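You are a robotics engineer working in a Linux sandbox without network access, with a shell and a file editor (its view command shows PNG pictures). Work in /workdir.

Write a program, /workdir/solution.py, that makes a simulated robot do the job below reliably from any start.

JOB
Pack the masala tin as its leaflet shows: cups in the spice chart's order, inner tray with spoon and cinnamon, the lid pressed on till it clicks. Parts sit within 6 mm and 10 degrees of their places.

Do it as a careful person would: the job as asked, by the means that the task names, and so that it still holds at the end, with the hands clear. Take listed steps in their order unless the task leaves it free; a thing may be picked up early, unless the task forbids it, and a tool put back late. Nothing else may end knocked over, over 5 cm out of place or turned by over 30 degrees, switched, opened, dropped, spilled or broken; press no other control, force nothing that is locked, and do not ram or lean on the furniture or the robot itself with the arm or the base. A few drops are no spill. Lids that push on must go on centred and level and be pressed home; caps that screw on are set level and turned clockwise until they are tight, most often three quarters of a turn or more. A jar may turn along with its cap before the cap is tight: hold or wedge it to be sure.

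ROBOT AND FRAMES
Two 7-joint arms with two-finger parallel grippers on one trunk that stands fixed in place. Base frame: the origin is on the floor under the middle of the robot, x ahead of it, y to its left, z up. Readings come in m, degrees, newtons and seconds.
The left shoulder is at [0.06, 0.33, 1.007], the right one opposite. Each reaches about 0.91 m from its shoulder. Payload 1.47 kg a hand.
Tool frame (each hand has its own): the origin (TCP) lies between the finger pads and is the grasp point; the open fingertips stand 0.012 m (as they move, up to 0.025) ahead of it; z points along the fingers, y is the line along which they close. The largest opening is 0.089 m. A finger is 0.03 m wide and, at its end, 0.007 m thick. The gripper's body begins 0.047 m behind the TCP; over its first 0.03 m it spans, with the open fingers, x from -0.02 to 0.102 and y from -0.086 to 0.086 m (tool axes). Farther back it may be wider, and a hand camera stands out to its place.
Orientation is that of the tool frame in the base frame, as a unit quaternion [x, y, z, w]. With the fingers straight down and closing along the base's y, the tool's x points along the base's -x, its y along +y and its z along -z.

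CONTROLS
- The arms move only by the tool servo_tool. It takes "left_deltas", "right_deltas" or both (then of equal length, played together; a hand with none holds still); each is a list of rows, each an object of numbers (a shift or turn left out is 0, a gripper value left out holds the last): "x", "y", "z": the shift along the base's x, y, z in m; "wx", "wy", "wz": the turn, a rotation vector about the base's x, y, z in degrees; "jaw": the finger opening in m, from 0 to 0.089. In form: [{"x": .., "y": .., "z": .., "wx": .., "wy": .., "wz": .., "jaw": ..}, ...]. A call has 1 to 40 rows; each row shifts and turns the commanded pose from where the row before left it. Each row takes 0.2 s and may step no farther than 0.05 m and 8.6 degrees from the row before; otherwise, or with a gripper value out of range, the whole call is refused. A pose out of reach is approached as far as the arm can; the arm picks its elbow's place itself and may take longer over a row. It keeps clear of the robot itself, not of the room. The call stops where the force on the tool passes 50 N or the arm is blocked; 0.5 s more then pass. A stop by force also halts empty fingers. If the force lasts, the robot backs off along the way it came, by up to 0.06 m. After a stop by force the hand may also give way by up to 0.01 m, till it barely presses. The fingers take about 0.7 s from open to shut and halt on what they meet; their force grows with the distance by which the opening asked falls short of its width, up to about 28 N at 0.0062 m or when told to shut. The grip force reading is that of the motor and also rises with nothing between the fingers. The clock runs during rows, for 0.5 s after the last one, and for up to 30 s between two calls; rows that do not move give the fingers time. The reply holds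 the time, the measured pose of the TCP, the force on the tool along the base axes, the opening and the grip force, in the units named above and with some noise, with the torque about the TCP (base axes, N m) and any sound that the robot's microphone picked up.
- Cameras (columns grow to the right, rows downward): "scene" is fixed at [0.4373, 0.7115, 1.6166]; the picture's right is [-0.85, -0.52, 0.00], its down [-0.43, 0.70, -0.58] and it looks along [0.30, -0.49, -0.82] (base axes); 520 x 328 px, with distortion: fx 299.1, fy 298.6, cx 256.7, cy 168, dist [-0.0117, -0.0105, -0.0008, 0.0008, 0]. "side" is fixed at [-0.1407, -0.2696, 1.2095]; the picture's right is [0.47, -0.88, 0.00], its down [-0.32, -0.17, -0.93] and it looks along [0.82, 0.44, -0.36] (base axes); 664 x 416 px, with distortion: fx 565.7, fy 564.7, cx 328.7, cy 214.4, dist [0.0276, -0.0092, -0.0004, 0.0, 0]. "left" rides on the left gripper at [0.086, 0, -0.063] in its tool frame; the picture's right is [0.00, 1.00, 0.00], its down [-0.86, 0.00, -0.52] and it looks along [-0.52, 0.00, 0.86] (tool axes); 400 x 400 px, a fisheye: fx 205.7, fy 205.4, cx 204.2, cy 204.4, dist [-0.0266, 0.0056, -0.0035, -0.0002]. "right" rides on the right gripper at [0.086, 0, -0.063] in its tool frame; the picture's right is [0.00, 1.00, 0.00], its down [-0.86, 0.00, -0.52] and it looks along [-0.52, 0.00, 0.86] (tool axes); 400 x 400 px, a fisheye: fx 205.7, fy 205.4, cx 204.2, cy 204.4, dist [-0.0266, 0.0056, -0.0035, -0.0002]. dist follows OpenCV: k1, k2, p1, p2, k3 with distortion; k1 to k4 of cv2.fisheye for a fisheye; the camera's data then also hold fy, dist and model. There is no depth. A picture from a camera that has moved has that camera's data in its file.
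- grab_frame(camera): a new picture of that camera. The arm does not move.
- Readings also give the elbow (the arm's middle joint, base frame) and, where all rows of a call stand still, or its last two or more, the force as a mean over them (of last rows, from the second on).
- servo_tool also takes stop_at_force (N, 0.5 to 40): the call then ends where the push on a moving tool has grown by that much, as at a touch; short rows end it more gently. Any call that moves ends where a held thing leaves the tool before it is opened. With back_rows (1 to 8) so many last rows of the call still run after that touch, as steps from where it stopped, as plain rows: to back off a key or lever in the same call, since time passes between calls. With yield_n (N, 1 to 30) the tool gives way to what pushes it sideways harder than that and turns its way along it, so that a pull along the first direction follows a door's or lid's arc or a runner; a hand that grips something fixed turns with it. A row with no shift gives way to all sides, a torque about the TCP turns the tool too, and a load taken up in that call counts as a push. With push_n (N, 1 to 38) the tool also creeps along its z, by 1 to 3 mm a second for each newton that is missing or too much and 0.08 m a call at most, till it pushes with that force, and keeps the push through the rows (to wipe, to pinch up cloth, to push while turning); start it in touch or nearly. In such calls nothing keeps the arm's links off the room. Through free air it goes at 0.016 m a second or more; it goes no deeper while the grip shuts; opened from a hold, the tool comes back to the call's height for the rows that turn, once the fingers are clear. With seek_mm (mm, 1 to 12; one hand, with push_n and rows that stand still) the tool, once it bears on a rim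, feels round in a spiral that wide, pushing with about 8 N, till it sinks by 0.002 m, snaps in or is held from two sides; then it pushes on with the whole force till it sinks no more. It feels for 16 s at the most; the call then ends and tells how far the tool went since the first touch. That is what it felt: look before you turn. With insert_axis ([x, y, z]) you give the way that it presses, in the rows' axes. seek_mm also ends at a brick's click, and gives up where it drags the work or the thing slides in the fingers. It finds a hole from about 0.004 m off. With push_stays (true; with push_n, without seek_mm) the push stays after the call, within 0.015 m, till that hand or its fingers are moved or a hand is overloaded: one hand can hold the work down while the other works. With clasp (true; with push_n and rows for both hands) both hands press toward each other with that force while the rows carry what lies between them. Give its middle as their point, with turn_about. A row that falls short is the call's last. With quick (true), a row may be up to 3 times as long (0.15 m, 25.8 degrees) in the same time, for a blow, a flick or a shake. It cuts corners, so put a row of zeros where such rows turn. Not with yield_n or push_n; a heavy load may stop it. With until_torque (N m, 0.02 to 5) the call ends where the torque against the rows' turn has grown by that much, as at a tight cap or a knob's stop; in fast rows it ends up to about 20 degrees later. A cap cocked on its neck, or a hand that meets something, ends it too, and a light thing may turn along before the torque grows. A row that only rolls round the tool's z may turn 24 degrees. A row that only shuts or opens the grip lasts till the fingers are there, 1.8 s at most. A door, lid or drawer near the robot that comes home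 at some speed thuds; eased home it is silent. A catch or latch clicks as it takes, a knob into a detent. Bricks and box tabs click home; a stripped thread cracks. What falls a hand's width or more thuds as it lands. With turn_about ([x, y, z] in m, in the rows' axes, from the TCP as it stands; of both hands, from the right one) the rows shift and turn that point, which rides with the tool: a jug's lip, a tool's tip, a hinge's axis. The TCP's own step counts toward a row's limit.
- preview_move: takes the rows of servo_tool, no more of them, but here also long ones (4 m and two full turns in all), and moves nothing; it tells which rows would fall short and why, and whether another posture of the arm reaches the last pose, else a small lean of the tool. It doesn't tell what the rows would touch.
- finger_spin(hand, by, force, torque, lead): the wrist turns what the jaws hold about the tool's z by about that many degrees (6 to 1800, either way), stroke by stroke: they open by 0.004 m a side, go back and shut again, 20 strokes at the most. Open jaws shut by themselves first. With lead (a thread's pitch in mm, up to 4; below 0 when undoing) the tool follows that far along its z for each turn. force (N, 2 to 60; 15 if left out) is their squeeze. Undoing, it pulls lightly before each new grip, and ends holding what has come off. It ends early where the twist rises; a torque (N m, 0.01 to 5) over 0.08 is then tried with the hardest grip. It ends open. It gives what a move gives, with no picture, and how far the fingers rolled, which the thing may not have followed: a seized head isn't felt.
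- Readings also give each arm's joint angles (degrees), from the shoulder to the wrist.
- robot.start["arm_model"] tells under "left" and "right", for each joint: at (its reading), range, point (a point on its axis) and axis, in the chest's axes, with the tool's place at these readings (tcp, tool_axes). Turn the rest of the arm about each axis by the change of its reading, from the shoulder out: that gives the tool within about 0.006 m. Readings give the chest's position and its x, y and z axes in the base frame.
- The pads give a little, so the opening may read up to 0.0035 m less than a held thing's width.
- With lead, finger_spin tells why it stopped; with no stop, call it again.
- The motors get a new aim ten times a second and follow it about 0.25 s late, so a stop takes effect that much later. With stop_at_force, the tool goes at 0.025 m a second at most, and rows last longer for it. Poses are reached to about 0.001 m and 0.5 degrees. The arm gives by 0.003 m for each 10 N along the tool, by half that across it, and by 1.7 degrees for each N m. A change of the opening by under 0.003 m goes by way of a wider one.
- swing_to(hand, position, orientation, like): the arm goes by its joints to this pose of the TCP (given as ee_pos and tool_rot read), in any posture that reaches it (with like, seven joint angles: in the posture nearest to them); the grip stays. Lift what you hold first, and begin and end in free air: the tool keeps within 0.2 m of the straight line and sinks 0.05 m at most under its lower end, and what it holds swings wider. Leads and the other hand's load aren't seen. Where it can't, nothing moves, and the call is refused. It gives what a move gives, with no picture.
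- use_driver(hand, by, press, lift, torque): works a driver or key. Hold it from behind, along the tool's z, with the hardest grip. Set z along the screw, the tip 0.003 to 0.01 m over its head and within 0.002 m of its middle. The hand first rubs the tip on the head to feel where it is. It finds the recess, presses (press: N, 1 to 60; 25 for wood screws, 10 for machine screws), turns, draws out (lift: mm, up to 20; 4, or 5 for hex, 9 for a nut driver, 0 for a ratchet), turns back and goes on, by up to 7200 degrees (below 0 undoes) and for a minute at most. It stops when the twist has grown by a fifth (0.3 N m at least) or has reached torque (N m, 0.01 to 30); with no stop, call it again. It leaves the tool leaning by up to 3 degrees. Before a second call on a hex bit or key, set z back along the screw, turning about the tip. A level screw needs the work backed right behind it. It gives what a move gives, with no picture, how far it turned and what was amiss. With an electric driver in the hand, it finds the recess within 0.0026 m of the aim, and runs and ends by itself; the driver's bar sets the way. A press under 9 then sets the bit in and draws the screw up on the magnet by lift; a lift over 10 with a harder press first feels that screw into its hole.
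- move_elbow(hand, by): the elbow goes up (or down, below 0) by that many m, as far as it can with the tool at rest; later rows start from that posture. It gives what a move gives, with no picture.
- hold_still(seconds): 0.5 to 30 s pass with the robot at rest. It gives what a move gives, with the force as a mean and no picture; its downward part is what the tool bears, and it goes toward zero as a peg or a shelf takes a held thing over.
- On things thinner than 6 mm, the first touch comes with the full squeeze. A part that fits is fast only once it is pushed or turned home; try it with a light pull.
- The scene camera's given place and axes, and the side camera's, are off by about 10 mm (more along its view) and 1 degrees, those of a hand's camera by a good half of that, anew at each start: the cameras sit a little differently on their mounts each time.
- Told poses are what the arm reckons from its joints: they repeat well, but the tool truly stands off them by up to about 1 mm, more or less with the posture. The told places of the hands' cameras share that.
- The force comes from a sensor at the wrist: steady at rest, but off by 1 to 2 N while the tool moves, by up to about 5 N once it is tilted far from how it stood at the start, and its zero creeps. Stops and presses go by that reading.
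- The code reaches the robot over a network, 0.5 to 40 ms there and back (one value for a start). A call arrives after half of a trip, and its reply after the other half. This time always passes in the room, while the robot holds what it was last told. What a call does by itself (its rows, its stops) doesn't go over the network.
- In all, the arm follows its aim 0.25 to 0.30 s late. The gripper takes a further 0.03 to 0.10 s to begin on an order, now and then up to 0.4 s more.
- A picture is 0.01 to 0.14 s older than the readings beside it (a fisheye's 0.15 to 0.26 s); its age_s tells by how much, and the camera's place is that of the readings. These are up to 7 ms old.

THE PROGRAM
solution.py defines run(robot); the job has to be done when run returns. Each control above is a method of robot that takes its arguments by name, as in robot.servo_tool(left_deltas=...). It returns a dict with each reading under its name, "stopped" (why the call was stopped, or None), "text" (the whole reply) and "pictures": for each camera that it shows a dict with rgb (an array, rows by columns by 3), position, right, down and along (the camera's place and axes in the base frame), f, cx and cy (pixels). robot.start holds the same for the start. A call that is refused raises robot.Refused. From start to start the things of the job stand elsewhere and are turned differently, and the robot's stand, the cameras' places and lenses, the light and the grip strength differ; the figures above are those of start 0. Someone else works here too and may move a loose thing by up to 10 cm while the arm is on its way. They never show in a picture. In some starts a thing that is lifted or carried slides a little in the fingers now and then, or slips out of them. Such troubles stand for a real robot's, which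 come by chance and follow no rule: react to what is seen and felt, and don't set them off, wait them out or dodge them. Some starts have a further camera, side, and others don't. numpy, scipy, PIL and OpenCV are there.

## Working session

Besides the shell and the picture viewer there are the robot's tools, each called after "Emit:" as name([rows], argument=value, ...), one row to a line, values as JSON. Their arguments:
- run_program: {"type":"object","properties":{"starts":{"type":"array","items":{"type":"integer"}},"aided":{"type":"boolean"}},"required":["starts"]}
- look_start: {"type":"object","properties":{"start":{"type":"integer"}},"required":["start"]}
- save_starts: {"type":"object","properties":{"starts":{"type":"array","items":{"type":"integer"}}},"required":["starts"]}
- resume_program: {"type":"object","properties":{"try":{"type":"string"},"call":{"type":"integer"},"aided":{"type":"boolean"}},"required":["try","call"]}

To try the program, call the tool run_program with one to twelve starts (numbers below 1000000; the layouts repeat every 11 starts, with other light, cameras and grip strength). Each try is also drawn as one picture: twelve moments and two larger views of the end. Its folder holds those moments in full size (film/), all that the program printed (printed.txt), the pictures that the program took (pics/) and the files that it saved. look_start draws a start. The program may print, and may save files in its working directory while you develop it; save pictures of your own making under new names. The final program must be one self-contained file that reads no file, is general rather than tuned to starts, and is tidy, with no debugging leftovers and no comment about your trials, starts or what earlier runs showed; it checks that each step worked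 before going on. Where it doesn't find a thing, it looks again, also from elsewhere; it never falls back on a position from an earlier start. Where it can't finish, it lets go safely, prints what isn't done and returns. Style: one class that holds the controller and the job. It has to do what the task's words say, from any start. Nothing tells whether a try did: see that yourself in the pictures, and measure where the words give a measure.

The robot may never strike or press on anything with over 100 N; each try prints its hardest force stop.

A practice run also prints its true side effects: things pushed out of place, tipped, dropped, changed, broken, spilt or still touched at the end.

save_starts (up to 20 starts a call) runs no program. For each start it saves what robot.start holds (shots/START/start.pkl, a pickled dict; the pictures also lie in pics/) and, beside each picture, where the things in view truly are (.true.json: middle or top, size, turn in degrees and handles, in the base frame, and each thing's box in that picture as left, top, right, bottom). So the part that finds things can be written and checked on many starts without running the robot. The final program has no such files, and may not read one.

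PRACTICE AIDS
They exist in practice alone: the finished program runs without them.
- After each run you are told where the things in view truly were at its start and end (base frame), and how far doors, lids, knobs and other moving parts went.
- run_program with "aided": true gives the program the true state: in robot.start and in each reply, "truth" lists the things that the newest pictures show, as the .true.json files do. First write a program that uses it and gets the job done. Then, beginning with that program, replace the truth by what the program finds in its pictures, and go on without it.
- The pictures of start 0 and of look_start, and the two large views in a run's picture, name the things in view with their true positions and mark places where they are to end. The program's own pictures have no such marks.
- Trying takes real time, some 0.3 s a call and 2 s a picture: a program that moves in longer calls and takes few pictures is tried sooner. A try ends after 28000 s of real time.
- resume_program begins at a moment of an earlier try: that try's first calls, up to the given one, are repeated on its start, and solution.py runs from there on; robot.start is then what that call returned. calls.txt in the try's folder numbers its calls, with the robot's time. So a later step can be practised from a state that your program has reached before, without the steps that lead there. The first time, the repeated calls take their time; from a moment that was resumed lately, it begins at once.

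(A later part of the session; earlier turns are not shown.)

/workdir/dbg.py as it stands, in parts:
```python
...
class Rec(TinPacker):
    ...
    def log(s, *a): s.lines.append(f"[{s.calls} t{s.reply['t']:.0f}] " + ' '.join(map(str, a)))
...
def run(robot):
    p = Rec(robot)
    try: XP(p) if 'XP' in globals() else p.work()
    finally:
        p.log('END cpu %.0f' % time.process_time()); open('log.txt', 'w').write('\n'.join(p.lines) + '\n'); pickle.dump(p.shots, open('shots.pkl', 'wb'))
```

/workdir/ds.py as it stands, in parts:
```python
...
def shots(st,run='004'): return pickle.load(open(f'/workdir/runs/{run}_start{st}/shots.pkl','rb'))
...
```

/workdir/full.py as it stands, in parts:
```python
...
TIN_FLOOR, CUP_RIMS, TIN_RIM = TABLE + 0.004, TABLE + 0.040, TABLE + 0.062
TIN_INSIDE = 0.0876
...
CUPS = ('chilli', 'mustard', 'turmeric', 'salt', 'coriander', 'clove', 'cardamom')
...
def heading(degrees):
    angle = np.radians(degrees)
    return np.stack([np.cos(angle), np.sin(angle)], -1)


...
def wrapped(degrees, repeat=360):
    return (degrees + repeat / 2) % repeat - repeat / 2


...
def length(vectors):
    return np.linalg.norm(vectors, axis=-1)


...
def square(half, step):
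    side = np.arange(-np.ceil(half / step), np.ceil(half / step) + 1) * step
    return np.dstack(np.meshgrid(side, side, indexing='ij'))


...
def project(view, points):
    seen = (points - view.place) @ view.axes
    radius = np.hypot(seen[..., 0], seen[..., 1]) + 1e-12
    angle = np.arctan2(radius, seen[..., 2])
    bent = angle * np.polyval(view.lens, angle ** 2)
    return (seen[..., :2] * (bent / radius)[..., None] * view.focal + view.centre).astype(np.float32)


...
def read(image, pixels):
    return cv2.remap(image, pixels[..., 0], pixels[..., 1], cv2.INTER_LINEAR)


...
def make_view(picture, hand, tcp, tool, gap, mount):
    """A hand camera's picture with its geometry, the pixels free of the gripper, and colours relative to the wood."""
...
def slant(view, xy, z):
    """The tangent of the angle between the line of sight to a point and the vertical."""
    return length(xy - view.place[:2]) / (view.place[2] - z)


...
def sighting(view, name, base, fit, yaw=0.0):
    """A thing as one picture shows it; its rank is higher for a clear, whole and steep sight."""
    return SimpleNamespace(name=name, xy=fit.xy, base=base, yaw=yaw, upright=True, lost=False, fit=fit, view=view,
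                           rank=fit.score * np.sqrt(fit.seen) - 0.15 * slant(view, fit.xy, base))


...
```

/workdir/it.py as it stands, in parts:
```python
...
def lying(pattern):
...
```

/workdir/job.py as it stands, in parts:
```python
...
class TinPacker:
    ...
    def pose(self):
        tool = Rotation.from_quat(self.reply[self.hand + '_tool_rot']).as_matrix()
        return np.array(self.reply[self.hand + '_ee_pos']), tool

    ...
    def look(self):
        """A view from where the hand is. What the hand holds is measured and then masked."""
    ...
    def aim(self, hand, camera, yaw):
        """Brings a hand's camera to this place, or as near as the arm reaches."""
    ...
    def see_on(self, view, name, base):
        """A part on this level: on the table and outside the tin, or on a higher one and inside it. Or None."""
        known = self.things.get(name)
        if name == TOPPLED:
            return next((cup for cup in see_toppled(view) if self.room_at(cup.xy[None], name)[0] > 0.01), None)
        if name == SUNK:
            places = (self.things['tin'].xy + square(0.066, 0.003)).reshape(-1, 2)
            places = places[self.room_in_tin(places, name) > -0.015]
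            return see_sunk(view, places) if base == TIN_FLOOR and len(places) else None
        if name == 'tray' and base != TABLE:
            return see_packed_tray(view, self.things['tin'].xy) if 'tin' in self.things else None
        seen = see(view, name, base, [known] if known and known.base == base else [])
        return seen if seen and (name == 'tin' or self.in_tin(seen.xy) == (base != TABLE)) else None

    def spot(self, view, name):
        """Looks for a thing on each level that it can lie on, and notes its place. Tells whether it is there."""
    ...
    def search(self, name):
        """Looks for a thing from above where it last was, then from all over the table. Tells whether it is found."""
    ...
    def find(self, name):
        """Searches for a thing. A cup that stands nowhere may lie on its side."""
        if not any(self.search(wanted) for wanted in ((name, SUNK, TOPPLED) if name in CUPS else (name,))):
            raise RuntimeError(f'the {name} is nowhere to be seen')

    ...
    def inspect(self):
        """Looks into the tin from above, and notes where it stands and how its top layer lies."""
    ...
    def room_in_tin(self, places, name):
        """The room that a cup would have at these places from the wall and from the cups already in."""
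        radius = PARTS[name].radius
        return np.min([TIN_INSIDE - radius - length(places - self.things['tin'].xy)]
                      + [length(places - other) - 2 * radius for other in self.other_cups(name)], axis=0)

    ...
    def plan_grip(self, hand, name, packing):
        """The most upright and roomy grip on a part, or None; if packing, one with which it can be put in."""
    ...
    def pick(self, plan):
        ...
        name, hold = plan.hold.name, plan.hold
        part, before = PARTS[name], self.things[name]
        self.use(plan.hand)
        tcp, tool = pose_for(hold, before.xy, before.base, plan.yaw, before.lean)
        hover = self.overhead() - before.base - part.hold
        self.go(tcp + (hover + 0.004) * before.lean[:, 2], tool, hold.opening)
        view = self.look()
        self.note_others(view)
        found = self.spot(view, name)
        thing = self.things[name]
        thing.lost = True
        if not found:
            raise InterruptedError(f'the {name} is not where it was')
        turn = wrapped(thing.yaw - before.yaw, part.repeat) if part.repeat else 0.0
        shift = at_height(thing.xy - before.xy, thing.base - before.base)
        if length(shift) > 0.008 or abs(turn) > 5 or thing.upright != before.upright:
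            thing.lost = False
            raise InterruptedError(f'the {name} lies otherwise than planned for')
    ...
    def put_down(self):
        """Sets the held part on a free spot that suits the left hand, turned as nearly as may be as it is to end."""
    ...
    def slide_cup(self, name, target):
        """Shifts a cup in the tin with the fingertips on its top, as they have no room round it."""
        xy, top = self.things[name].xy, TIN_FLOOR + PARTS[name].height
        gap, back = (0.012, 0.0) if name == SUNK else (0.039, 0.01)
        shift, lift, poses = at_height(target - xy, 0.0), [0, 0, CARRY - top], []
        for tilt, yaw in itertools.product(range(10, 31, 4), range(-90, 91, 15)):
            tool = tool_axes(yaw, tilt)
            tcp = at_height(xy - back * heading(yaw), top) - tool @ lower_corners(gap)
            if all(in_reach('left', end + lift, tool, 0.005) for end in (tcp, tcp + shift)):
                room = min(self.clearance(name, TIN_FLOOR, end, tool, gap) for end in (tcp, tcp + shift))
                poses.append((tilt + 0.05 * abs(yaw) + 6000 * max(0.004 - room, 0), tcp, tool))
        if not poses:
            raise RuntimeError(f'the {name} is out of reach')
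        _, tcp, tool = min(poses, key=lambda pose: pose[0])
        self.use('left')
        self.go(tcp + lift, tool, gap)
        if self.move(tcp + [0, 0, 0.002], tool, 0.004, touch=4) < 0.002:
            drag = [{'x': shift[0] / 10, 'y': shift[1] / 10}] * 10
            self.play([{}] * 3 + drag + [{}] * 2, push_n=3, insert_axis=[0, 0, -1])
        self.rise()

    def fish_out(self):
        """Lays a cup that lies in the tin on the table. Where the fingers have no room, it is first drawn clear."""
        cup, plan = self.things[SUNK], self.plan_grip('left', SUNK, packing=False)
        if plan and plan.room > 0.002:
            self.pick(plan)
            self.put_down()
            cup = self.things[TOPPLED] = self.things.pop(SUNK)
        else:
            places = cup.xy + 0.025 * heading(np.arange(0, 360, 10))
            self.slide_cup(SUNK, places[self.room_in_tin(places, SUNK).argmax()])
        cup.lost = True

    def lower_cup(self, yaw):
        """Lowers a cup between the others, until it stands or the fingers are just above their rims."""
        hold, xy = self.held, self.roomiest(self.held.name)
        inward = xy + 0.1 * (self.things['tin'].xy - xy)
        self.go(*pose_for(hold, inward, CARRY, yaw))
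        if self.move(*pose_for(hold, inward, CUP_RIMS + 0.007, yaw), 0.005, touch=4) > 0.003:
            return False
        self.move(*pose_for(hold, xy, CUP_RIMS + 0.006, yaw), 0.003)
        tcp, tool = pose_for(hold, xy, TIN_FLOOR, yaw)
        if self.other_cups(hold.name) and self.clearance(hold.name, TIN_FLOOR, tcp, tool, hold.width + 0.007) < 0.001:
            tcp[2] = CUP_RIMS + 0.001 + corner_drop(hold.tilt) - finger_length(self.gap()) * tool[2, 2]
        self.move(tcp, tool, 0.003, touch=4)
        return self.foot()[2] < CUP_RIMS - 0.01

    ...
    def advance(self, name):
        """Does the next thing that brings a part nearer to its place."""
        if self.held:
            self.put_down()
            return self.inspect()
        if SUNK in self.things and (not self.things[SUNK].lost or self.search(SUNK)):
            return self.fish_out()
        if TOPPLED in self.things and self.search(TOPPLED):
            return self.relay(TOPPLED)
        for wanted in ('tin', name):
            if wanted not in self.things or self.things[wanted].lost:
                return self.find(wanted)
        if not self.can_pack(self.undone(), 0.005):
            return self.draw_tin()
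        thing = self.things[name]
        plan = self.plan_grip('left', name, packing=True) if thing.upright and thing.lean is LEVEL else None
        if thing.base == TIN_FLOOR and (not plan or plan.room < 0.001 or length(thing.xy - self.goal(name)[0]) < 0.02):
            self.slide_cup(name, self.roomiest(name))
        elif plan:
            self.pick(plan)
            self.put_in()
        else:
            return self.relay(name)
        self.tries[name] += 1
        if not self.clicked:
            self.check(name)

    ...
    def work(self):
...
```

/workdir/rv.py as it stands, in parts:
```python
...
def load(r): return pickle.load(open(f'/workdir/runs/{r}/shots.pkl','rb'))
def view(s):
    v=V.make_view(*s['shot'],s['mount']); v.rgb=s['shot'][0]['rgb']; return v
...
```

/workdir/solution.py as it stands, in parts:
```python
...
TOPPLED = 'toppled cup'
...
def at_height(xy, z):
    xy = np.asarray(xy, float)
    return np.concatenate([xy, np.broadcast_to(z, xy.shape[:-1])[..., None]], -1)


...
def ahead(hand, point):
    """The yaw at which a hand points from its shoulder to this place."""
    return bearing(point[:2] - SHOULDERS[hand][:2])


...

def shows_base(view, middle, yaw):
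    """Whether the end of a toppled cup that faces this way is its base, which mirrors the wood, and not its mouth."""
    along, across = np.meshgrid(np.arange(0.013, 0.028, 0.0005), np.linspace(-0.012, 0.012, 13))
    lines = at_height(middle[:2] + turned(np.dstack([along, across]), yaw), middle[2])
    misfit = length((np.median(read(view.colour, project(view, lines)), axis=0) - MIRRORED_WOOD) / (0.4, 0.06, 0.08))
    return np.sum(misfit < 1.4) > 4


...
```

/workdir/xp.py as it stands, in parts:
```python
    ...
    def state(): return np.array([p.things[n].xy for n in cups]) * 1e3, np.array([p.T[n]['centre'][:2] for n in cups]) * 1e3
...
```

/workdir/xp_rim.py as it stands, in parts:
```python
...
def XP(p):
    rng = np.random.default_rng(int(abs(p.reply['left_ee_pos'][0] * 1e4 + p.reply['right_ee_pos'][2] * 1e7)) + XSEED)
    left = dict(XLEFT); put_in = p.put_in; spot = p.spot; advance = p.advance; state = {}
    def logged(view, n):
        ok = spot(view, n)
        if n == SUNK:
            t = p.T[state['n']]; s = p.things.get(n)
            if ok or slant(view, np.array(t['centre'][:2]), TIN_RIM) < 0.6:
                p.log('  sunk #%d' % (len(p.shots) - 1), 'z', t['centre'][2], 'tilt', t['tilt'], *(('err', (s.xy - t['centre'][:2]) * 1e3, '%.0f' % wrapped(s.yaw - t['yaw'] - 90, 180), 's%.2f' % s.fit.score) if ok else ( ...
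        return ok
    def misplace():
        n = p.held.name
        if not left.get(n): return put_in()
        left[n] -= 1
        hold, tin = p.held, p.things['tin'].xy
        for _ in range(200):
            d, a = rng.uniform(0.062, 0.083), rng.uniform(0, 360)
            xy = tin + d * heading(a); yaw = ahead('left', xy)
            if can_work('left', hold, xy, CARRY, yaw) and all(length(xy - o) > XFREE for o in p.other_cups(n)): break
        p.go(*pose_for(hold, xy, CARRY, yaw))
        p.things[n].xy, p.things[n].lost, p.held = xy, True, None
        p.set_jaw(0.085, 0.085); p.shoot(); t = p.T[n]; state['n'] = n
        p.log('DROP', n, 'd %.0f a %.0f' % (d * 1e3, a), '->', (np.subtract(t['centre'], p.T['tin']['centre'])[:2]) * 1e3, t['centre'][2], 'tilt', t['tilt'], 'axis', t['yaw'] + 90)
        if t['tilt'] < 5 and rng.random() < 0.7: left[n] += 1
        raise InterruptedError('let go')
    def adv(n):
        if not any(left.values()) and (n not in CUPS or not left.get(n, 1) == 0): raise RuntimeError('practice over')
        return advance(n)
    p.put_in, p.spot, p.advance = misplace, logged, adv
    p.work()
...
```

```bash
cd /workdir && cat > sh2.py <<'EOF'
import sys,pickle,numpy as np,cv2
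im=[]
for a in sys.argv[1:]:
    r,i=a.split(':'); s=pickle.load(open('runs/'+r+'/shots.pkl','rb'))[int(i)]
    a=np.asarray(s['shot'][0]['rgb']).copy(); cv2.putText(a,a and '' or '' if False else '%s #%s'%(r[-7:],i),(5,16),0,0.5,(255,255,0),1); im.append(a)
n=4
while len(im)%n: im.append(im[0]*0)
cv2.imwrite('v/a.png',np.vstack([np.hstack(im[k:k+n]) for k in range(0,len(im),n)])[...,::-1])
EOF
python sh2.py 052_start0:150 052_start0:151 052_start4:38 052_start4:39 052_start8:13 052_start8:38 052_start8:39 052_start8:40
```

```text
(no output)
```

View /workdir/v/a.png

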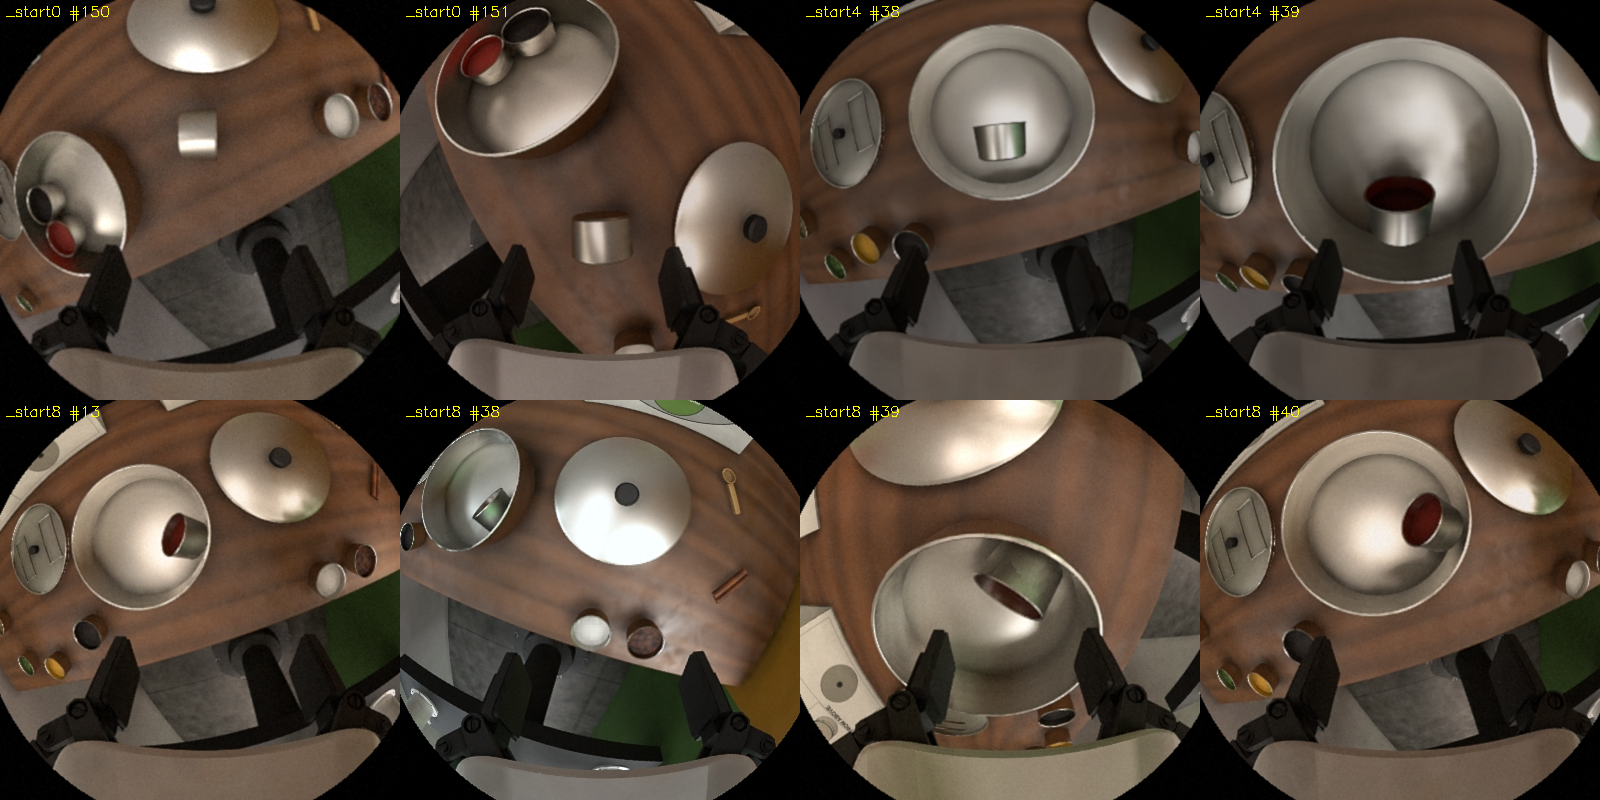

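```bash
cd /workdir && python - <<'EOF'
def edit(f,pairs):
    s=open(f).read()
    for a,b in pairs:
        assert s.count(a)==1,a
        s=s.replace(a,b)
    open(f,'w').write(s)
s=open('core.py').read()
a=s.index('def follows_cup'); b=s.index('def shows_base')
s=s[:a]+'''def follows_cup(view, slopes, poses):
    """How well a picture's slopes follow the ends and streaks of a cup in the tin, for places (mm), yaws, pitches."""
    radius, half, steps = 0.0265, 0.0175, np.linspace(-1, 1, 12)
    lines = [np.c_[np.full(12, end), radius * heading(90 + 80 * steps)] for end in (-half, half)]
    lines += [np.c_[0.8 * half * steps, [radius * heading(angle)] * 12] for angle in np.linspace(8, 172, 7)]
    pitch = heading(poses[:, 3])
    middles = np.c_[poses[:, :2] / 1000, TIN_FLOOR + np.abs(pitch) @ [radius, half]]
    axes = np.c_[heading(poses[:, 2]) * pitch[:, :1], pitch[:, 1]]
    across = np.cross(view.place - middles, axes)
    across /= length(across)[:, None]
    frames = np.stack([axes, across, np.cross(axes, across)], 1)
    pixels = project(view, middles[:, None, None] + np.array(lines) @ frames[:, None])
    slope = read(slopes, pixels.reshape(len(poses), -1, 2)).reshape(pixels.shape) @ [1, 1j]
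    angle = np.angle(slope * (np.gradient(pixels, axis=2) @ [1, -1j]))
    match = np.mean(-np.cos(2 * angle) * np.abs(slope) ** 2 / (np.abs(slope) ** 2 + 0.03 ** 2), -1)
    return (match[:, :2].min(1) + match[:, :2].mean(1) + match[:, 2:].mean(1)) / 3


def see_sunk(view, places):
    """A cup that lies or leans in the tin near one of these places, known among the steel by its outline; or None."""
    slopes = np.dstack(np.gradient(cv2.GaussianBlur(view.bright, (0, 0), 1.0))[::-1]) * view.free[..., None]
    fits = []
    for pitch in (-35, 0, 35):
        poses = np.array([[*xy, yaw, pitch] for xy in 1000 * places for yaw in range(0, 180, 12)])
        fits += [minimize(lambda pose: -follows_cup(view, slopes, pose[None])[0], start, method='Nelder-Mead',
                          options={'initial_simplex': start + 3 * np.eye(5, 4, -1), 'xatol': 0.2, 'fatol': 1e-3})
                 for start in poses[np.argsort(-follows_cup(view, slopes, poses))[:4]]]
    best = min(fits, key=lambda fit: fit.fun)
    fit = SimpleNamespace(xy=best.x[:2] / 1000, pitch=best.x[3], score=-best.fun, seen=1.0)
    return sighting(view, SUNK, TIN_FLOOR, fit, best.x[2]) if fit.score > 0.0 else None


'''+s[b:]
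open('core.py','w').write(s)
EOF
cat > ly2.py <<'EOF'
from it import *
import time
cv2.setNumThreads(1)
def places(s,tin):
    P=(tin+square(0.066,0.003)).reshape(-1,2)
    o=[np.array(t['centre'][:2]) for k,t in s['T'].items() if k in CUPS and t['tilt']<5 and abs(t['centre'][2]-0.762)<0.002]
    return P[np.min([TIN_INSIDE-0.033-length(P-tin)]+[length(P-q)-0.066 for q in o],axis=0)>-0.015]
part=int(sys.argv[1]); out=[]; seen=set()
for pat in ('runs/021_*','runs/05[2-9]_*'):
  for k,(f,i,s,m,tin,c,sl) in enumerate(lying(pat)):
    if not c or sl>1.0: continue
    key=(f,tuple(c['centre']),tuple(np.round(s['shot'][0]['position'],2)))
    if key in seen: continue
    seen.add(key)
    if len(seen)%2!=part: continue
    v=make_view(*s['shot'],m); t0=time.time(); g=see_sunk(v,places(s,tin))
    out.append((1,f,i,slant(v,g.xy,0.77),g.fit.score,*(1e3*(g.xy-c['centre'][:2])),wrapped(g.yaw-c['yaw']-90,180),g.fit.pitch,c['tilt'],time.time()-t0))
for k,(f,i,s,m,tin,c,sl) in enumerate(lying('runs/0[1-5]*')):
    if not c and sl<0.9 and k%14==part and not any(t['centre'][2]>0.78 and length(t['centre'][:2]-tin)<0.1 for t in s['T'].values()):
        P=places(s,tin)
        if len(P): v=make_view(*s['shot'],m); g=see_sunk(v,P); out.append((0,f,i,slant(v,g.xy,0.77),g.fit.score,*(1e3*(g.xy-tin)),g.yaw,g.fit.pitch,0,0))
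        pickle.dump(out,open('ly%d.pkl'%part,'wb'))
EOF
(timeout 500 python ly2.py 0 & timeout 500 python ly2.py 1; wait)
cat > ly3.py <<'EOF'
import pickle,numpy as np
D=sorted(pickle.load(open('ly0.pkl','rb'))+pickle.load(open('ly1.pkl','rb')))
T=[d for d in D if d[0]]; F=[d for d in D if not d[0]]
good=[d for d in T if np.hypot(d[5],d[6])<6]; print(len(T),'good',len(good),'score',np.percentile([d[4] for d in good],[0,10,50]).round(2),'pitch',np.percentile([abs(d[8]) for d in good if d[9]>80],[50,90,100]).round(),'t',T[0][10])
for d in T:
    if d not in good or d[9]<80 or d[3]>0.75: print(d[1][4:],d[2],'sl %.2f s %.2f err %.0f %.0f yaw %.0f pitch %.0f tilt %d'%d[3:10])
print(len(F),np.percentile([d[4] for d in F],[50,90,99,100]).round(2))
for d in sorted(F,key=lambda d:-d[4])[:6]: print(d[1],d[2],'sl %.2f s %.2f at %.0f %.0f yaw %.0f pitch %.0f'%d[3:9])
EOF
python ly3.py
```

```text
74 good 50 score [0.53 0.55 0.63] pitch [ 5. 10. 43.] t 1.262627363204956
start21 21 sl 0.34 s 0.76 err -71 25 yaw 73 pitch -64 tilt 86
start21 23 sl 0.77 s 0.60 err -6 -2 yaw 3 pitch -2 tilt 86
start21 27 sl 0.88 s 0.54 err -4 -3 yaw 35 pitch 42 tilt 86
start21 30 sl 0.87 s 0.57 err -98 17 yaw -83 pitch 29 tilt 86
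start26 19 sl 0.23 s 0.61 err 5 6 yaw -10 pitch -8 tilt 86
start26 21 sl 0.42 s 0.60 err -9 -8 yaw -35 pitch -49 tilt 86
start26 25 sl 0.84 s 0.46 err 102 -34 yaw 69 pitch -48 tilt 86
start26 27 sl 0.88 s 0.79 err -1 -2 yaw -1 pitch -4 tilt 86
start31 15 sl 0.20 s 0.64 err -24 -47 yaw -50 pitch -67 tilt 86
start31 23 sl 0.92 s 0.68 err -1 -3 yaw 1 pitch -2 tilt 86
start0 81 sl 0.78 s 0.59 err -24 2 yaw 7 pitch -42 tilt 86
start0 83 sl 0.39 s 0.58 err -87 10 yaw -18 pitch -61 tilt 86
start0 85 sl 0.50 s 0.60 err -82 -1 yaw -27 pitch -58 tilt 86
start0 86 sl 0.54 s 0.54 err -1 -7 yaw 80 pitch -45 tilt 86
start0 87 sl 0.40 s 0.57 err -61 27 yaw 76 pitch 63 tilt 86
start0 88 sl 0.46 s 0.57 err -51 31 yaw 81 pitch 59 tilt 86
start0 117 sl 0.44 s 0.59 err -7 -7 yaw -0 pitch 5 tilt 86
start0 119 sl 0.34 s 0.60 err -7 -8 yaw -0 pitch 1 tilt 86
start0 122 sl 0.64 s 0.61 err 3 7 yaw -12 pitch -9 tilt 86
start4 13 sl 0.25 s 0.59 err -3 -8 yaw 5 pitch -4 tilt 86
start4 16 sl 0.63 s 0.59 err 1 11 yaw -11 pitch 0 tilt 86
start4 18 sl 0.53 s 0.66 err -1 10 yaw -12 pitch 3 tilt 86
start4 19 sl 0.84 s 0.38 err 104 -49 yaw 53 pitch -45 tilt 86
start4 21 sl 0.89 s 0.72 err 2 -4 yaw -69 pitch -43 tilt 86
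start8 11 sl 0.55 s 0.72 err 1 3 yaw 52 pitch 39 tilt 54
start8 12 sl 0.08 s 0.65 err 2 1 yaw 55 pitch 38 tilt 54
start8 13 sl 0.10 s 0.76 err 2 1 yaw 58 pitch 38 tilt 54
start8 14 sl 0.11 s 0.66 err 2 -2 yaw 64 pitch 39 tilt 54
start8 15 sl 0.20 s 0.58 err 3 2 yaw 58 pitch 40 tilt 54
start8 16 sl 0.25 s 0.60 err 2 2 yaw 61 pitch 42 tilt 54
start8 17 sl 0.77 s 0.51 err 63 9 yaw 43 pitch -50 tilt 54
start8 19 sl 0.61 s 0.58 err 3 7 yaw 62 pitch 36 tilt 54
start8 20 sl 0.91 s 0.51 err -29 33 yaw -51 pitch -35 tilt 54
start8 21 sl 0.52 s 0.76 err -18 80 yaw 88 pitch 56 tilt 54
start8 22 sl 1.03 s 0.77 err 4 0 yaw -73 pitch 44 tilt 54
start8 39 sl 0.43 s 0.49 err -7 -1 yaw -44 pitch -30 tilt 54
start8 40 sl 0.13 s 0.73 err 2 2 yaw 57 pitch 40 tilt 54
109 [0.45 0.56 0.64 0.65]
014_start9 21 sl 0.19 s 0.65 at -37 -4 yaw 168 pitch -71
022_start44 19 sl 0.12 s 0.64 at -26 -2 yaw -8 pitch 75
052_start0 149 sl 0.68 s 0.64 at 46 -16 yaw 70 pitch -45
018_start26 20 sl 0.14 s 0.60 at -28 -3 yaw -17 pitch 73
018_start10 18 sl 0.18 s 0.59 at -29 -1 yaw -11 pitch 72
040_start5 18 sl 0.12 s 0.59 at -25 -1 yaw 173 pitch -73
```

```bash
cd /workdir && python - <<'EOF'
s=open('core.py').read()
a=s.index('def see_sunk'); b=s.index('def shows_base')
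s=s[:a]+'''def see_sunk(views, places):
    """A cup that lies or leans in the tin near one of these places, by its outline in all these views; or None."""
    slopes = [np.dstack(np.gradient(cv2.GaussianBlur(view.bright, (0, 0), 1.0))[::-1]) * view.free[..., None]
              for view in views]

    def unlikeness(poses):
        return -np.mean([follows_cup(*pair, np.atleast_2d(poses)) for pair in zip(views, slopes)], axis=0).squeeze()

    fits = []
    for pitch in (-35, 0, 35):
        poses = np.array([[*xy, yaw, pitch] for xy in 1000 * places for yaw in range(0, 180, 12)])
        fits += [minimize(unlikeness, start, method='Nelder-Mead', bounds=[(None, None)] * 3 + [(-55, 55)],
                          options={'initial_simplex': start + 3 * np.eye(5, 4, -1), 'xatol': 0.2, 'fatol': 1e-3})
                 for start in poses[np.argsort(unlikeness(poses))[:4]]]
    best = min(fits, key=lambda fit: fit.fun)
    fit = SimpleNamespace(xy=best.x[:2] / 1000, pitch=best.x[3], score=-best.fun, seen=1.0)
    return sighting(views[0], SUNK, TIN_FLOOR, fit, best.x[2]) if fit.score > 0.0 else None


'''+s[b:]
open('core.py','w').write(s)
EOF
cat > ly4.py <<'EOF'
from it import *
import time,collections
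cv2.setNumThreads(1)
def places(s,tin):
    P=(tin+square(0.066,0.003)).reshape(-1,2)
    o=[np.array(t['centre'][:2]) for k,t in s['T'].items() if k in CUPS and t['tilt']<5 and abs(t['centre'][2]-0.762)<0.002]
    return P[np.min([TIN_INSIDE-0.033-length(P-tin)]+[length(P-q)-0.066 for q in o],axis=0)>-0.015]
part=int(sys.argv[1]); G=collections.defaultdict(dict); rng=np.random.default_rng(0); out=[]
for f,i,s,m,tin,c,sl in lying('runs/0[2-5]*'):
    ins=[(k,tuple(np.round(t['centre'],2))) for k,t in sorted(s['T'].items()) if length(t['centre'][:2]-tin)<0.09]
    if sl>0.62 or any(k not in CUPS and k!='tin' for k,_ in ins) or (len(ins)==1 and i<10 and '021' not in f): continue
    G[f,tuple(ins)][tuple(np.round(np.array(s['shot'][0]['position'])/0.03))]=(i,dict(shot=s['shot'],T=s['T']),m,tin,c)
G={k:list(v.values()) for k,v in G.items() if len(v)>=3}
for n,((f,ins),L) in enumerate(G.items()):
    for rep in range(2 if L[0][4] and len(L)>3 else 1):
        pick=[L[j] for j in rng.choice(len(L),3,replace=False)]
        if n%2!=part: continue
        i,s,m,tin,c=pick[0]; P=places(s,tin)
        if not len(P): continue
        g=see_sunk([make_view(*a[1]['shot'],a[2]) for a in pick],P)
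        out.append((bool(c),g.fit.score,f,[a[0] for a in pick],len(ins)-1,(1e3*(g.xy-(c['centre'][:2] if c else tin))).round(),round(wrapped(g.yaw-c['yaw']-90,180)) if c else 0,round(g.fit.pitch),c and c['tilt']))
        pickle.dump(out,open('ly%d.pkl'%part,'wb'))
EOF
(timeout 500 python ly4.py 0 & timeout 500 python ly4.py 1; wait)
python - <<'EOF'
import pickle,numpy as np
D=sorted(pickle.load(open('ly0.pkl','rb'))+pickle.load(open('ly1.pkl','rb')),key=lambda d:(-d[0],-d[1]))
for d in [d for d in D if d[0]]+[d for d in D if not d[0]][:6]: print(d[0],'%.2f'%d[1],*d[2:])
print(np.percentile([d[1] for d in D if not d[0]],[0,50,90,100]).round(2),sum(not d[0] for d in D))
EOF
```

```text
True 0.68 052_start4 [36, 66, 67] 1 [2. 2.] -4 -7 86
True 0.64 052_start8 [12, 98, 108] 1 [2. 2.] 58 39 54
True 0.60 052_start8 [99, 108, 40] 1 [2. 2.] 58 40 54
True 0.56 021_start26 [19, 16, 17] 2 [1. 2.] -5 -6 86
True 0.55 052_start4 [16, 11, 14] 1 [1. 5.] -8 -3 86
True 0.55 052_start0 [82, 85, 103] 2 [-3.  2.] -5 9 86
True 0.55 052_start0 [119, 120, 122] 3 [2. 5.] -12 -7 86
True 0.54 021_start26 [19, 22, 16] 2 [0. 2.] -4 -2 86
True 0.53 021_start31 [15, 18, 16] 1 [-1. -9.] -3 -6 86
True 0.53 052_start0 [83, 82, 85] 2 [-2.  2.] -5 7 86
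True 0.53 021_start21 [26, 24, 21] 3 [-1. -1.] 1 -3 86
True 0.52 052_start4 [16, 15, 13] 1 [-1.  9.] -6 0 86
True 0.51 021_start31 [16, 17, 15] 1 [-1. -9.] -2 -4 86
True 0.50 021_start21 [22, 26, 24] 3 [-1. -1.] 0 -5 86
True 0.47 052_start0 [118, 120, 139] 3 [ -6. -10.] -2 1 86
False 0.35 050_start9 [37, 48, 58] 0 [-57. -28.] 0 -55 None
False 0.34 048_start3 [109, 100, 101] 0 [-62.   1.] 0 -55 None
False 0.29 021_start31 [9, 2, 4] 0 [-61. -42.] 0 -12 None
False 0.28 052_start0 [71, 75, 76] 0 [-23. -19.] 0 -55 None
False 0.27 032_start0 [106, 100, 99] 0 [-69.   7.] 0 48 None
False 0.27 021_start21 [4, 9, 3] 0 [ 78. -17.] 0 11 None
[0.17 0.26 0.31 0.35] 17
```

```bash
cd /workdir && python - <<'EOF'
def edit(f,pairs):
    s=open(f).read()
    for a,b in pairs:
        assert s.count(a)==1,a
        s=s.replace(a,b)
    open(f,'w').write(s)
edit('core.py',[("if fit.score > 0.0 else None","if fit.score > 0.42 else None")])
s=open('job.py').read()
a=s.index('    def fish_out'); b=s.index('    def lower_cup')
s=s[:a]+'''    def fish_out(self, name):
        """Looks from three sides for a cup that has fallen over in the tin. Tells whether it is there.

        It is laid on the table, or first drawn clear where it leans or leaves the fingers no room.
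        """
        self.things.pop(SUNK, None)
        self.inspect()
        middle, views = self.things['tin'].xy, []
        for side in (60, 180, 300):
            self.aim('left', at_height(middle + 0.06 * heading(side), 0.97), ahead('left', middle))
            views.append(self.look())
            if self.spot(views[-1], name):
                return True
        places = (middle + square(0.066, 0.003)).reshape(-1, 2)
        cup = see_sunk(views, places[self.room_in_tin(places, SUNK) > -0.015])
        if not cup:
            return False
        self.things[SUNK] = cup
        plan = self.plan_grip('left', SUNK, packing=False)
        if plan and plan.room > 0.002 and abs(cup.fit.pitch) < 15:
            self.pick(plan)
            self.put_down()
            self.things[TOPPLED] = self.things.pop(SUNK)
        else:
            places = cup.xy + 0.025 * heading(np.arange(0, 360, 10))
            self.slide_cup(SUNK, places[self.room_in_tin(places, SUNK).argmax()])
        return True

'''+s[b:]
open('job.py','w').write(s)
edit('job.py',[
("""        if name == SUNK:
            places = (self.things['tin'].xy + square(0.066, 0.003)).reshape(-1, 2)
            places = places[self.room_in_tin(places, name) > -0.015]
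            return see_sunk(view, places) if base == TIN_FLOOR and len(places) else None
""",""),
('''A cup that stands nowhere may lie on its side."""
        if not any(self.search(wanted) for wanted in ((name, SUNK, TOPPLED) if name in CUPS else (name,))):
''','''A cup that stands nowhere may lie on its side, on the table or in the tin."""
        if not self.search(name) and not (name in CUPS and (self.search(TOPPLED) or self.fish_out(name))):
'''),
("        found = self.spot(view, name)\n","        found = name == SUNK or self.spot(view, name)\n"),
("gap, back = (0.012, 0.0) if name == SUNK else (0.039, 0.01)","gap, back, slack = (0.012, 0.0, 0.012) if name == SUNK else (0.039, 0.01, 0.002)"),
("tool, 0.004, touch=4) < 0.002:\n            drag","tool, 0.004, touch=4) < slack:\n            drag"),
("""        if SUNK in self.things and (not self.things[SUNK].lost or self.search(SUNK)):
            return self.fish_out()
        if TOPPLED in self.things and self.search(TOPPLED):
""","""        if SUNK in self.things:
            return self.fish_out(name)
        if TOPPLED in self.things and (not self.things[TOPPLED].lost or self.search(TOPPLED)):
"""),
])
s=open('xp_rim.py').read()
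a=s.index('    def logged'); b=s.index('    def misplace')
s=s[:a]+'''    old = see_sunk
    def logged(views, places):
        s = old(views, places); t = p.T[state['n']]
        p.log('  sunk #%d' % (len(p.shots) - 1), 'z', t['centre'][2], 'tilt', t['tilt'], *(('err', (s.xy - t['centre'][:2]) * 1e3, '%.0f' % wrapped(s.yaw - t['yaw'] - 90, 180), 'p%.0f s%.2f' % (s.fit.pitch, s.fit.score)) if s else ('no',)))
        return s
    globals()['see_sunk'] = logged
'''+s[b:].replace("p.put_in, p.spot, p.advance = misplace, logged, adv","p.put_in, p.advance = misplace, adv")
s=s.replace("    p.work()","    globals()['print'] = lambda *a: None if str(a[0]).startswith('Taking') else p.log(*a)\n    p.work()")
open('xp_rim.py','w').write(s)
EOF
awk 'length>120{print FILENAME": "FNR": "length}' core.py job.py
cat core.py job.py dbg.py xp_rim.py > solution.py; python -c "exec(open('solution.py').read())"
cat > lg.sh <<'EOF'
for d in runs/$1_start*; do echo == $d; grep -v -e '~moved' -e 'F was asked' -e SEARCH -e PUTDOWN -e SURVEY -e ' hold ' -e 'let go' -e 'PICK [a-su-z]' -e 'PICK turm' $d/log.txt | sed 's/np.float64//; s/ aimed.*//; s/cup lying in the tin/SUNK/; s/^\[\([0-9]*\) t[0-9]*\] */\1 /' | cut -c1-100 | awk '{k=$2 $3 $4; c[k]++; if (c[k]<=5 || $2=="sunk") print}'; done
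EOF
```

```text
(no output)
```

Emit:
run_program(starts=[0,4,8], aided=true)

```text
start 0: the program ran to its end; ended at 512 s after 259 calls; force stops 0; side effects: none; picture: runs/053_start0/film.png
truly, at the start (base frame, m): masala tin middle [0.706, 0.155, 0.771], turned -97.0 degrees; salt cup middle [0.578, -0.148, 0.758], turned -80.0 degrees; turmeric cup middle [0.582, 0.409, 0.758], turned -75.0 degrees; mustard seed cup middle [0.595, 0.323, 0.758], turned -72.0 degrees; chilli powder cup middle [0.613, -0.006, 0.758], turned -87.0 degrees; cardamom cup middle [0.558, 0.54, 0.758], turned -63.0 degrees; clove cup middle [0.573, -0.233, 0.758], turned -73.0 degrees; coriander seed cup middle [0.735, 0.549, 0.758], turned -84.0 degrees; inner tray middle [0.758, 0.388, 0.749], turned -97.0 degrees; spice spoon middle [0.73, -0.221, 0.745], turned -116.0 degrees; cinnamon stick middle [0.598, -0.315, 0.746], turned -114.0 degrees; masala tin lid middle [0.772, -0.073, 0.759], turned -91.0 degrees
truly, at the end (base frame, m): masala tin middle [0.706, 0.155, 0.771], turned -97.0 degrees; salt cup middle [0.578, -0.148, 0.758], turned -80.0 degrees; turmeric cup middle [0.582, 0.409, 0.758], turned -75.0 degrees; mustard seed cup middle [0.595, 0.323, 0.758], turned -72.0 degrees; chilli powder cup middle [0.624, -0.001, 0.767], turned -29.0 degrees; cardamom cup middle [0.558, 0.54, 0.758], turned -63.0 degrees; clove cup middle [0.573, -0.233, 0.758], turned -73.0 degrees; coriander seed cup middle [0.735, 0.549, 0.758], turned -84.0 degrees; inner tray middle [0.758, 0.388, 0.749], turned -97.0 degrees; spice spoon middle [0.73, -0.221, 0.745], turned -116.0 degrees; cinnamon stick middle [0.598, -0.315, 0.746], turned -114.0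 degrees; masala tin lid middle [0.772, -0.073, 0.759], turned -91.0 degrees

start 4: the program ran to its end; ended at 867 s after 524 calls; force stops 0; side effects: none; picture: runs/053_start4/film.png
truly, at the start (base frame, m): masala tin middle [0.688, 0.145, 0.771], turned -77.0 degrees; salt cup middle [0.594, -0.14, 0.758], turned -69.0 degrees; turmeric cup middle [0.577, 0.39, 0.758], turned -91.0 degrees; mustard seed cup middle [0.562, 0.307, 0.758], turned -90.0 degrees; chilli powder cup middle [0.574, -0.035, 0.758], turned -77.0 degrees; cardamom cup middle [0.558, 0.501, 0.758], turned -112.0 degrees; clove cup middle [0.6, -0.269, 0.758], turned -68.0 degrees; coriander seed cup middle [0.655, 0.562, 0.758], turned -111.0 degrees; inner tray middle [0.755, 0.377, 0.749], turned -91.0 degrees; spice spoon middle [0.73, -0.23, 0.745], turned -92.0 degrees; cinnamon stick middle [0.757, -0.316, 0.746], turned -101.0 degrees; masala tin lid middle [0.761, -0.091, 0.759], turned -88.0 degrees
truly, at the end (base frame, m): masala tin middle [0.688, 0.145, 0.771], turned -77.0 degrees; salt cup middle [0.688, 0.145, 0.762], turned -69.0 degrees; turmeric cup middle [0.745, 0.145, 0.762], turned -166.0 degrees; mustard seed cup middle [0.715, 0.195, 0.762], turned 23.0 degrees; chilli powder cup middle [0.659, 0.194, 0.762], turned -158.0 degrees; cardamom cup middle [0.558, 0.501, 0.758], turned -112.0 degrees; clove cup middle [0.6, -0.269, 0.758], turned -68.0 degrees; coriander seed cup middle [0.655, 0.562, 0.758], turned -111.0 degrees; inner tray middle [0.755, 0.377, 0.749], turned -91.0 degrees; spice spoon middle [0.73, -0.23, 0.745], turned -92.0 degrees; cinnamon stick middle [0.757, -0.316, 0.746], turned -101.0 degrees; masala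 tin lid middle [0.761, -0.091, 0.759], turned -88.0 degrees

start 8: the program ran to its end; ended at 1327 s after 764 calls; force stops 0; side effects: none; picture: runs/053_start8/film.png
truly, at the start (base frame, m): masala tin middle [0.697, 0.125, 0.771], turned -96.0 degrees; salt cup middle [0.551, -0.108, 0.758], turned -96.0 degrees; turmeric cup middle [0.558, 0.412, 0.758], turned -105.0 degrees; mustard seed cup middle [0.598, 0.275, 0.758], turned -60.0 degrees; chilli powder cup middle [0.596, -0.022, 0.758], turned -87.0 degrees; cardamom cup middle [0.585, 0.52, 0.758], turned -89.0 degrees; clove cup middle [0.561, -0.188, 0.758], turned -80.0 degrees; coriander seed cup middle [0.705, 0.552, 0.758], turned -66.0 degrees; inner tray middle [0.78, 0.333, 0.749], turned -91.0 degrees; spice spoon middle [0.831, -0.236, 0.745], turned -54.0 degrees; cinnamon stick middle [0.689, -0.297, 0.746], turned -123.0 degrees; masala tin lid middle [0.74, -0.088, 0.759], turned -93.0 degrees
truly, at the end (base frame, m): masala tin middle [0.688, 0.135, 0.771], turned -97.0 degrees; salt cup middle [0.661, 0.131, 0.77], turned 79.0 degrees; turmeric cup middle [0.71, 0.135, 0.762], turned -114.0 degrees; mustard seed cup middle [0.711, 0.189, 0.762], turned -52.0 degrees; chilli powder cup middle [0.656, 0.185, 0.762], turned -13.0 degrees; cardamom cup middle [0.585, 0.52, 0.758], turned -89.0 degrees; clove cup middle [0.561, -0.188, 0.758], turned -80.0 degrees; coriander seed cup middle [0.705, 0.552, 0.758], turned -66.0 degrees; inner tray middle [0.78, 0.333, 0.749], turned -91.0 degrees; spice spoon middle [0.831, -0.236, 0.745], turned -54.0 degrees; cinnamon stick middle [0.689, -0.297, 0.746], turned -123.0 degrees; masala tin lid middle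 [0.74, -0.088, 0.759], turned -93.0 degrees; masala leaflet middle [0.989, 0.341, 0.873], turned -88.0 degrees
```

```bash
cd /workdir && cp good_051.py solution.py; sh lg.sh 053
```

```text
== runs/053_start0
34 DROP chilli d 80 a 234 -> [ -7. -55.] 0.771 tilt 86 axis 41.0
127 sunk #52 z 0.771 tilt 86 err [0.9 0.4] 3 p3 s0.42
127 SLIDE SUNK [ 0. 25.]
140 sunk #56 z 0.771 tilt 86 err [-2.4  2.5] -2 p2 s0.58
150 PICK toppled cup right yaw 59 tilt 22 room 20  [0.62, 0.0]
153 !! the toppled cup is not where it was
156 PICK toppled cup right yaw 60 tilt 22 room 23  [0.612, 0.008]
159 !! the toppled cup is not where it was
162 PICK toppled cup right yaw 59 tilt 22 room 23  [0.611, 0.009]
166 !! the toppled cup is not where it was
170 PICK toppled cup right yaw 60 tilt 22 room 23  [0.612, 0.009]
173 !! the toppled cup is not where it was
177 PICK toppled cup right yaw 59 tilt 22 room 23  [0.612, 0.008]
180 !! the toppled cup is not where it was
255 Stopped: the chilli cannot be brought to its place. Not in place: chilli, mustard, turmeric, sal
256 END cpu 70
== runs/053_start4
34 DROP chilli d 74 a 174 -> [-22.  12.] 0.771 tilt 86 axis -5.0
127 sunk #52 z 0.771 tilt 86 err [1.  1.9] -3 p-4 s0.53
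133 stop row 8 (left hand): the held thing left the tool; the command /8  [0.6661, 0.1583, 0.8556] [
134 !! the SUNK slipped out of the fingers
157 CHECK chilli #58  s0.97 [ 0.6 -1.3] yaw 0
167 DROP mustard d 74 a 281 -> [  4. -52.] 0.771 tilt 86 axis -77.0
262 sunk #101 z 0.771 tilt 86 err [-1.3  0.3] -4 p4 s0.59
272 PICK toppled cup right yaw 0 tilt 22 room 23  [0.6, -0.0]
276 !! the toppled cup lies otherwise than planned for
276 PICK toppled cup right yaw 6 tilt 22 room 32  [0.594, 0.008]
316 CHECK mustard #112  s0.98 [-1.6 -0.5] yaw 0
325 DROP turmeric d 75 a 228 -> [-20. -56.] 0.77 tilt 86 axis 40.0
418 sunk #155 z 0.77 tilt 86 err [ 0.7 -0.7] 2 p4 s0.50
418 SLIDE SUNK [ 8.6 23.5]
431 sunk #159 z 0.771 tilt 86 err [0.  1.4] -10 p6 s0.63
444 PICK toppled cup left yaw 0 tilt 22 room 21  [0.601, 0.0]
446 !! the toppled cup lies otherwise than planned for
446 PICK toppled cup right yaw 54 tilt 22 room 34  [0.592, 0.004]
449 !! the toppled cup lies otherwise than planned for
449 PICK toppled cup right yaw 1 tilt 22 room 23  [0.597, 0.004]
451 !! the toppled cup lies otherwise than planned for
489 CHECK turmeric #171  s0.97 [-1.5  0.2] yaw 0
496 stop row 10 (left hand): the held thing left the tool; the comman /16  [0.608, 0.0242, 0.8629] [
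497 !! the salt slipped out of the fingers
515 CHECK salt #176  s0.73 [-0.4 -0.7] yaw 0
515 Stopped: practice over. Not in place: coriander, clove, cardamom, tray, cinnamon, spoon, lid.
516 END cpu 117
== runs/053_start8
34 DROP chilli d 81 a 250 -> [-22. -36.] 0.771 tilt 86 axis 54.0
129 sunk #52 z 0.771 tilt 86 err [ 1.4 -0.4] 19 p2 s0.49
139 PICK toppled cup right yaw 0 tilt 22 room 25  [0.58, -0.0]
182 CHECK chilli #62  s0.97 [0.7 1.3] yaw 0
192 DROP mustard d 79 a 233 -> [-18. -43.] 0.771 tilt 86 axis 47.0
286 sunk #105 z 0.771 tilt 86 err [2.4 0.8] -1 p5 s0.49
292 stop row 8 (left hand): the held thing left the tool; the command /8  [0.6811, 0.0824, 0.8555] [
293 !! the SUNK slipped out of the fingers
314 CHECK mustard #111  s0.99 [-0.1  0.2] yaw 0
323 DROP turmeric d 63 a 179 -> [-48. -25.] 0.77 tilt 86 axis -26.0
419 sunk #154 z 0.77 tilt 86 err [3.  0.1] 1 p-8 s0.59
419 SLIDE SUNK [24.6 -4.3]
428 SLIDE turmeric [115.3  -4.2]
434 CHECK turmeric #157  s0.99 [-32.9  -8.8] yaw 0
434 SLIDE chilli [-11.6  -5.5]
441 CHECK chilli #158  s0.98 [0.5 0.5] yaw 0
441 SLIDE mustard [-12.6   7. ]
449 CHECK mustard #159  s0.99 [ 0.1 -0.2] yaw 0
466 CHECK turmeric #162  s0.96 [-0.3 -0.6] yaw 0
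475 DROP salt d 82 a 260 -> [ -9. -55.] 0.771 tilt 86 axis 70.0
496 !! the salt is not where it was
514 !! the salt is not where it was
534 !! the salt is not where it was
547 SLIDE salt [-26.9  44.7]
554 CHECK salt #196 lost s0.46 [ 26.9 -44.7] yaw 0
568 SLIDE salt [-29.7  45.6]
574 CHECK salt #203 lost s0.45 [ 29.7 -45.6] yaw 0
595 !! the salt is not where it was
608 SLIDE salt [-29.2  45.5]
614 CHECK salt #219 lost s0.46 [ 29.2 -45.5] yaw 0
649 CHECK salt #230 lost s0.47 [-0.4  0.1] yaw 64
673 SLIDE salt [-46.4  31.7]
681 CHECK salt #242 lost s0.46 [ 47.9 -29.3] yaw 3
681 SLIDE mustard [ 5.1 -1.1]
688 CHECK mustard #243  s0.98 [-3.6  3.8] yaw 0
688 SLIDE mustard [ 4.4 -0.8]
695 CHECK mustard #244  s0.98 [-2.   2.7] yaw 0
699 !! the fingers met something on the way to the turmeric
707 !! the fingers met something on the way to the turmeric
714 !! the fingers met something on the way to the turmeric
722 !! the fingers met something on the way to the turmeric
729 !! the fingers met something on the way to the turmeric
750 Stopped: the turmeric cannot be brought to its place. Not in place: turmeric, salt, coriander, c
753 END cpu 220
```

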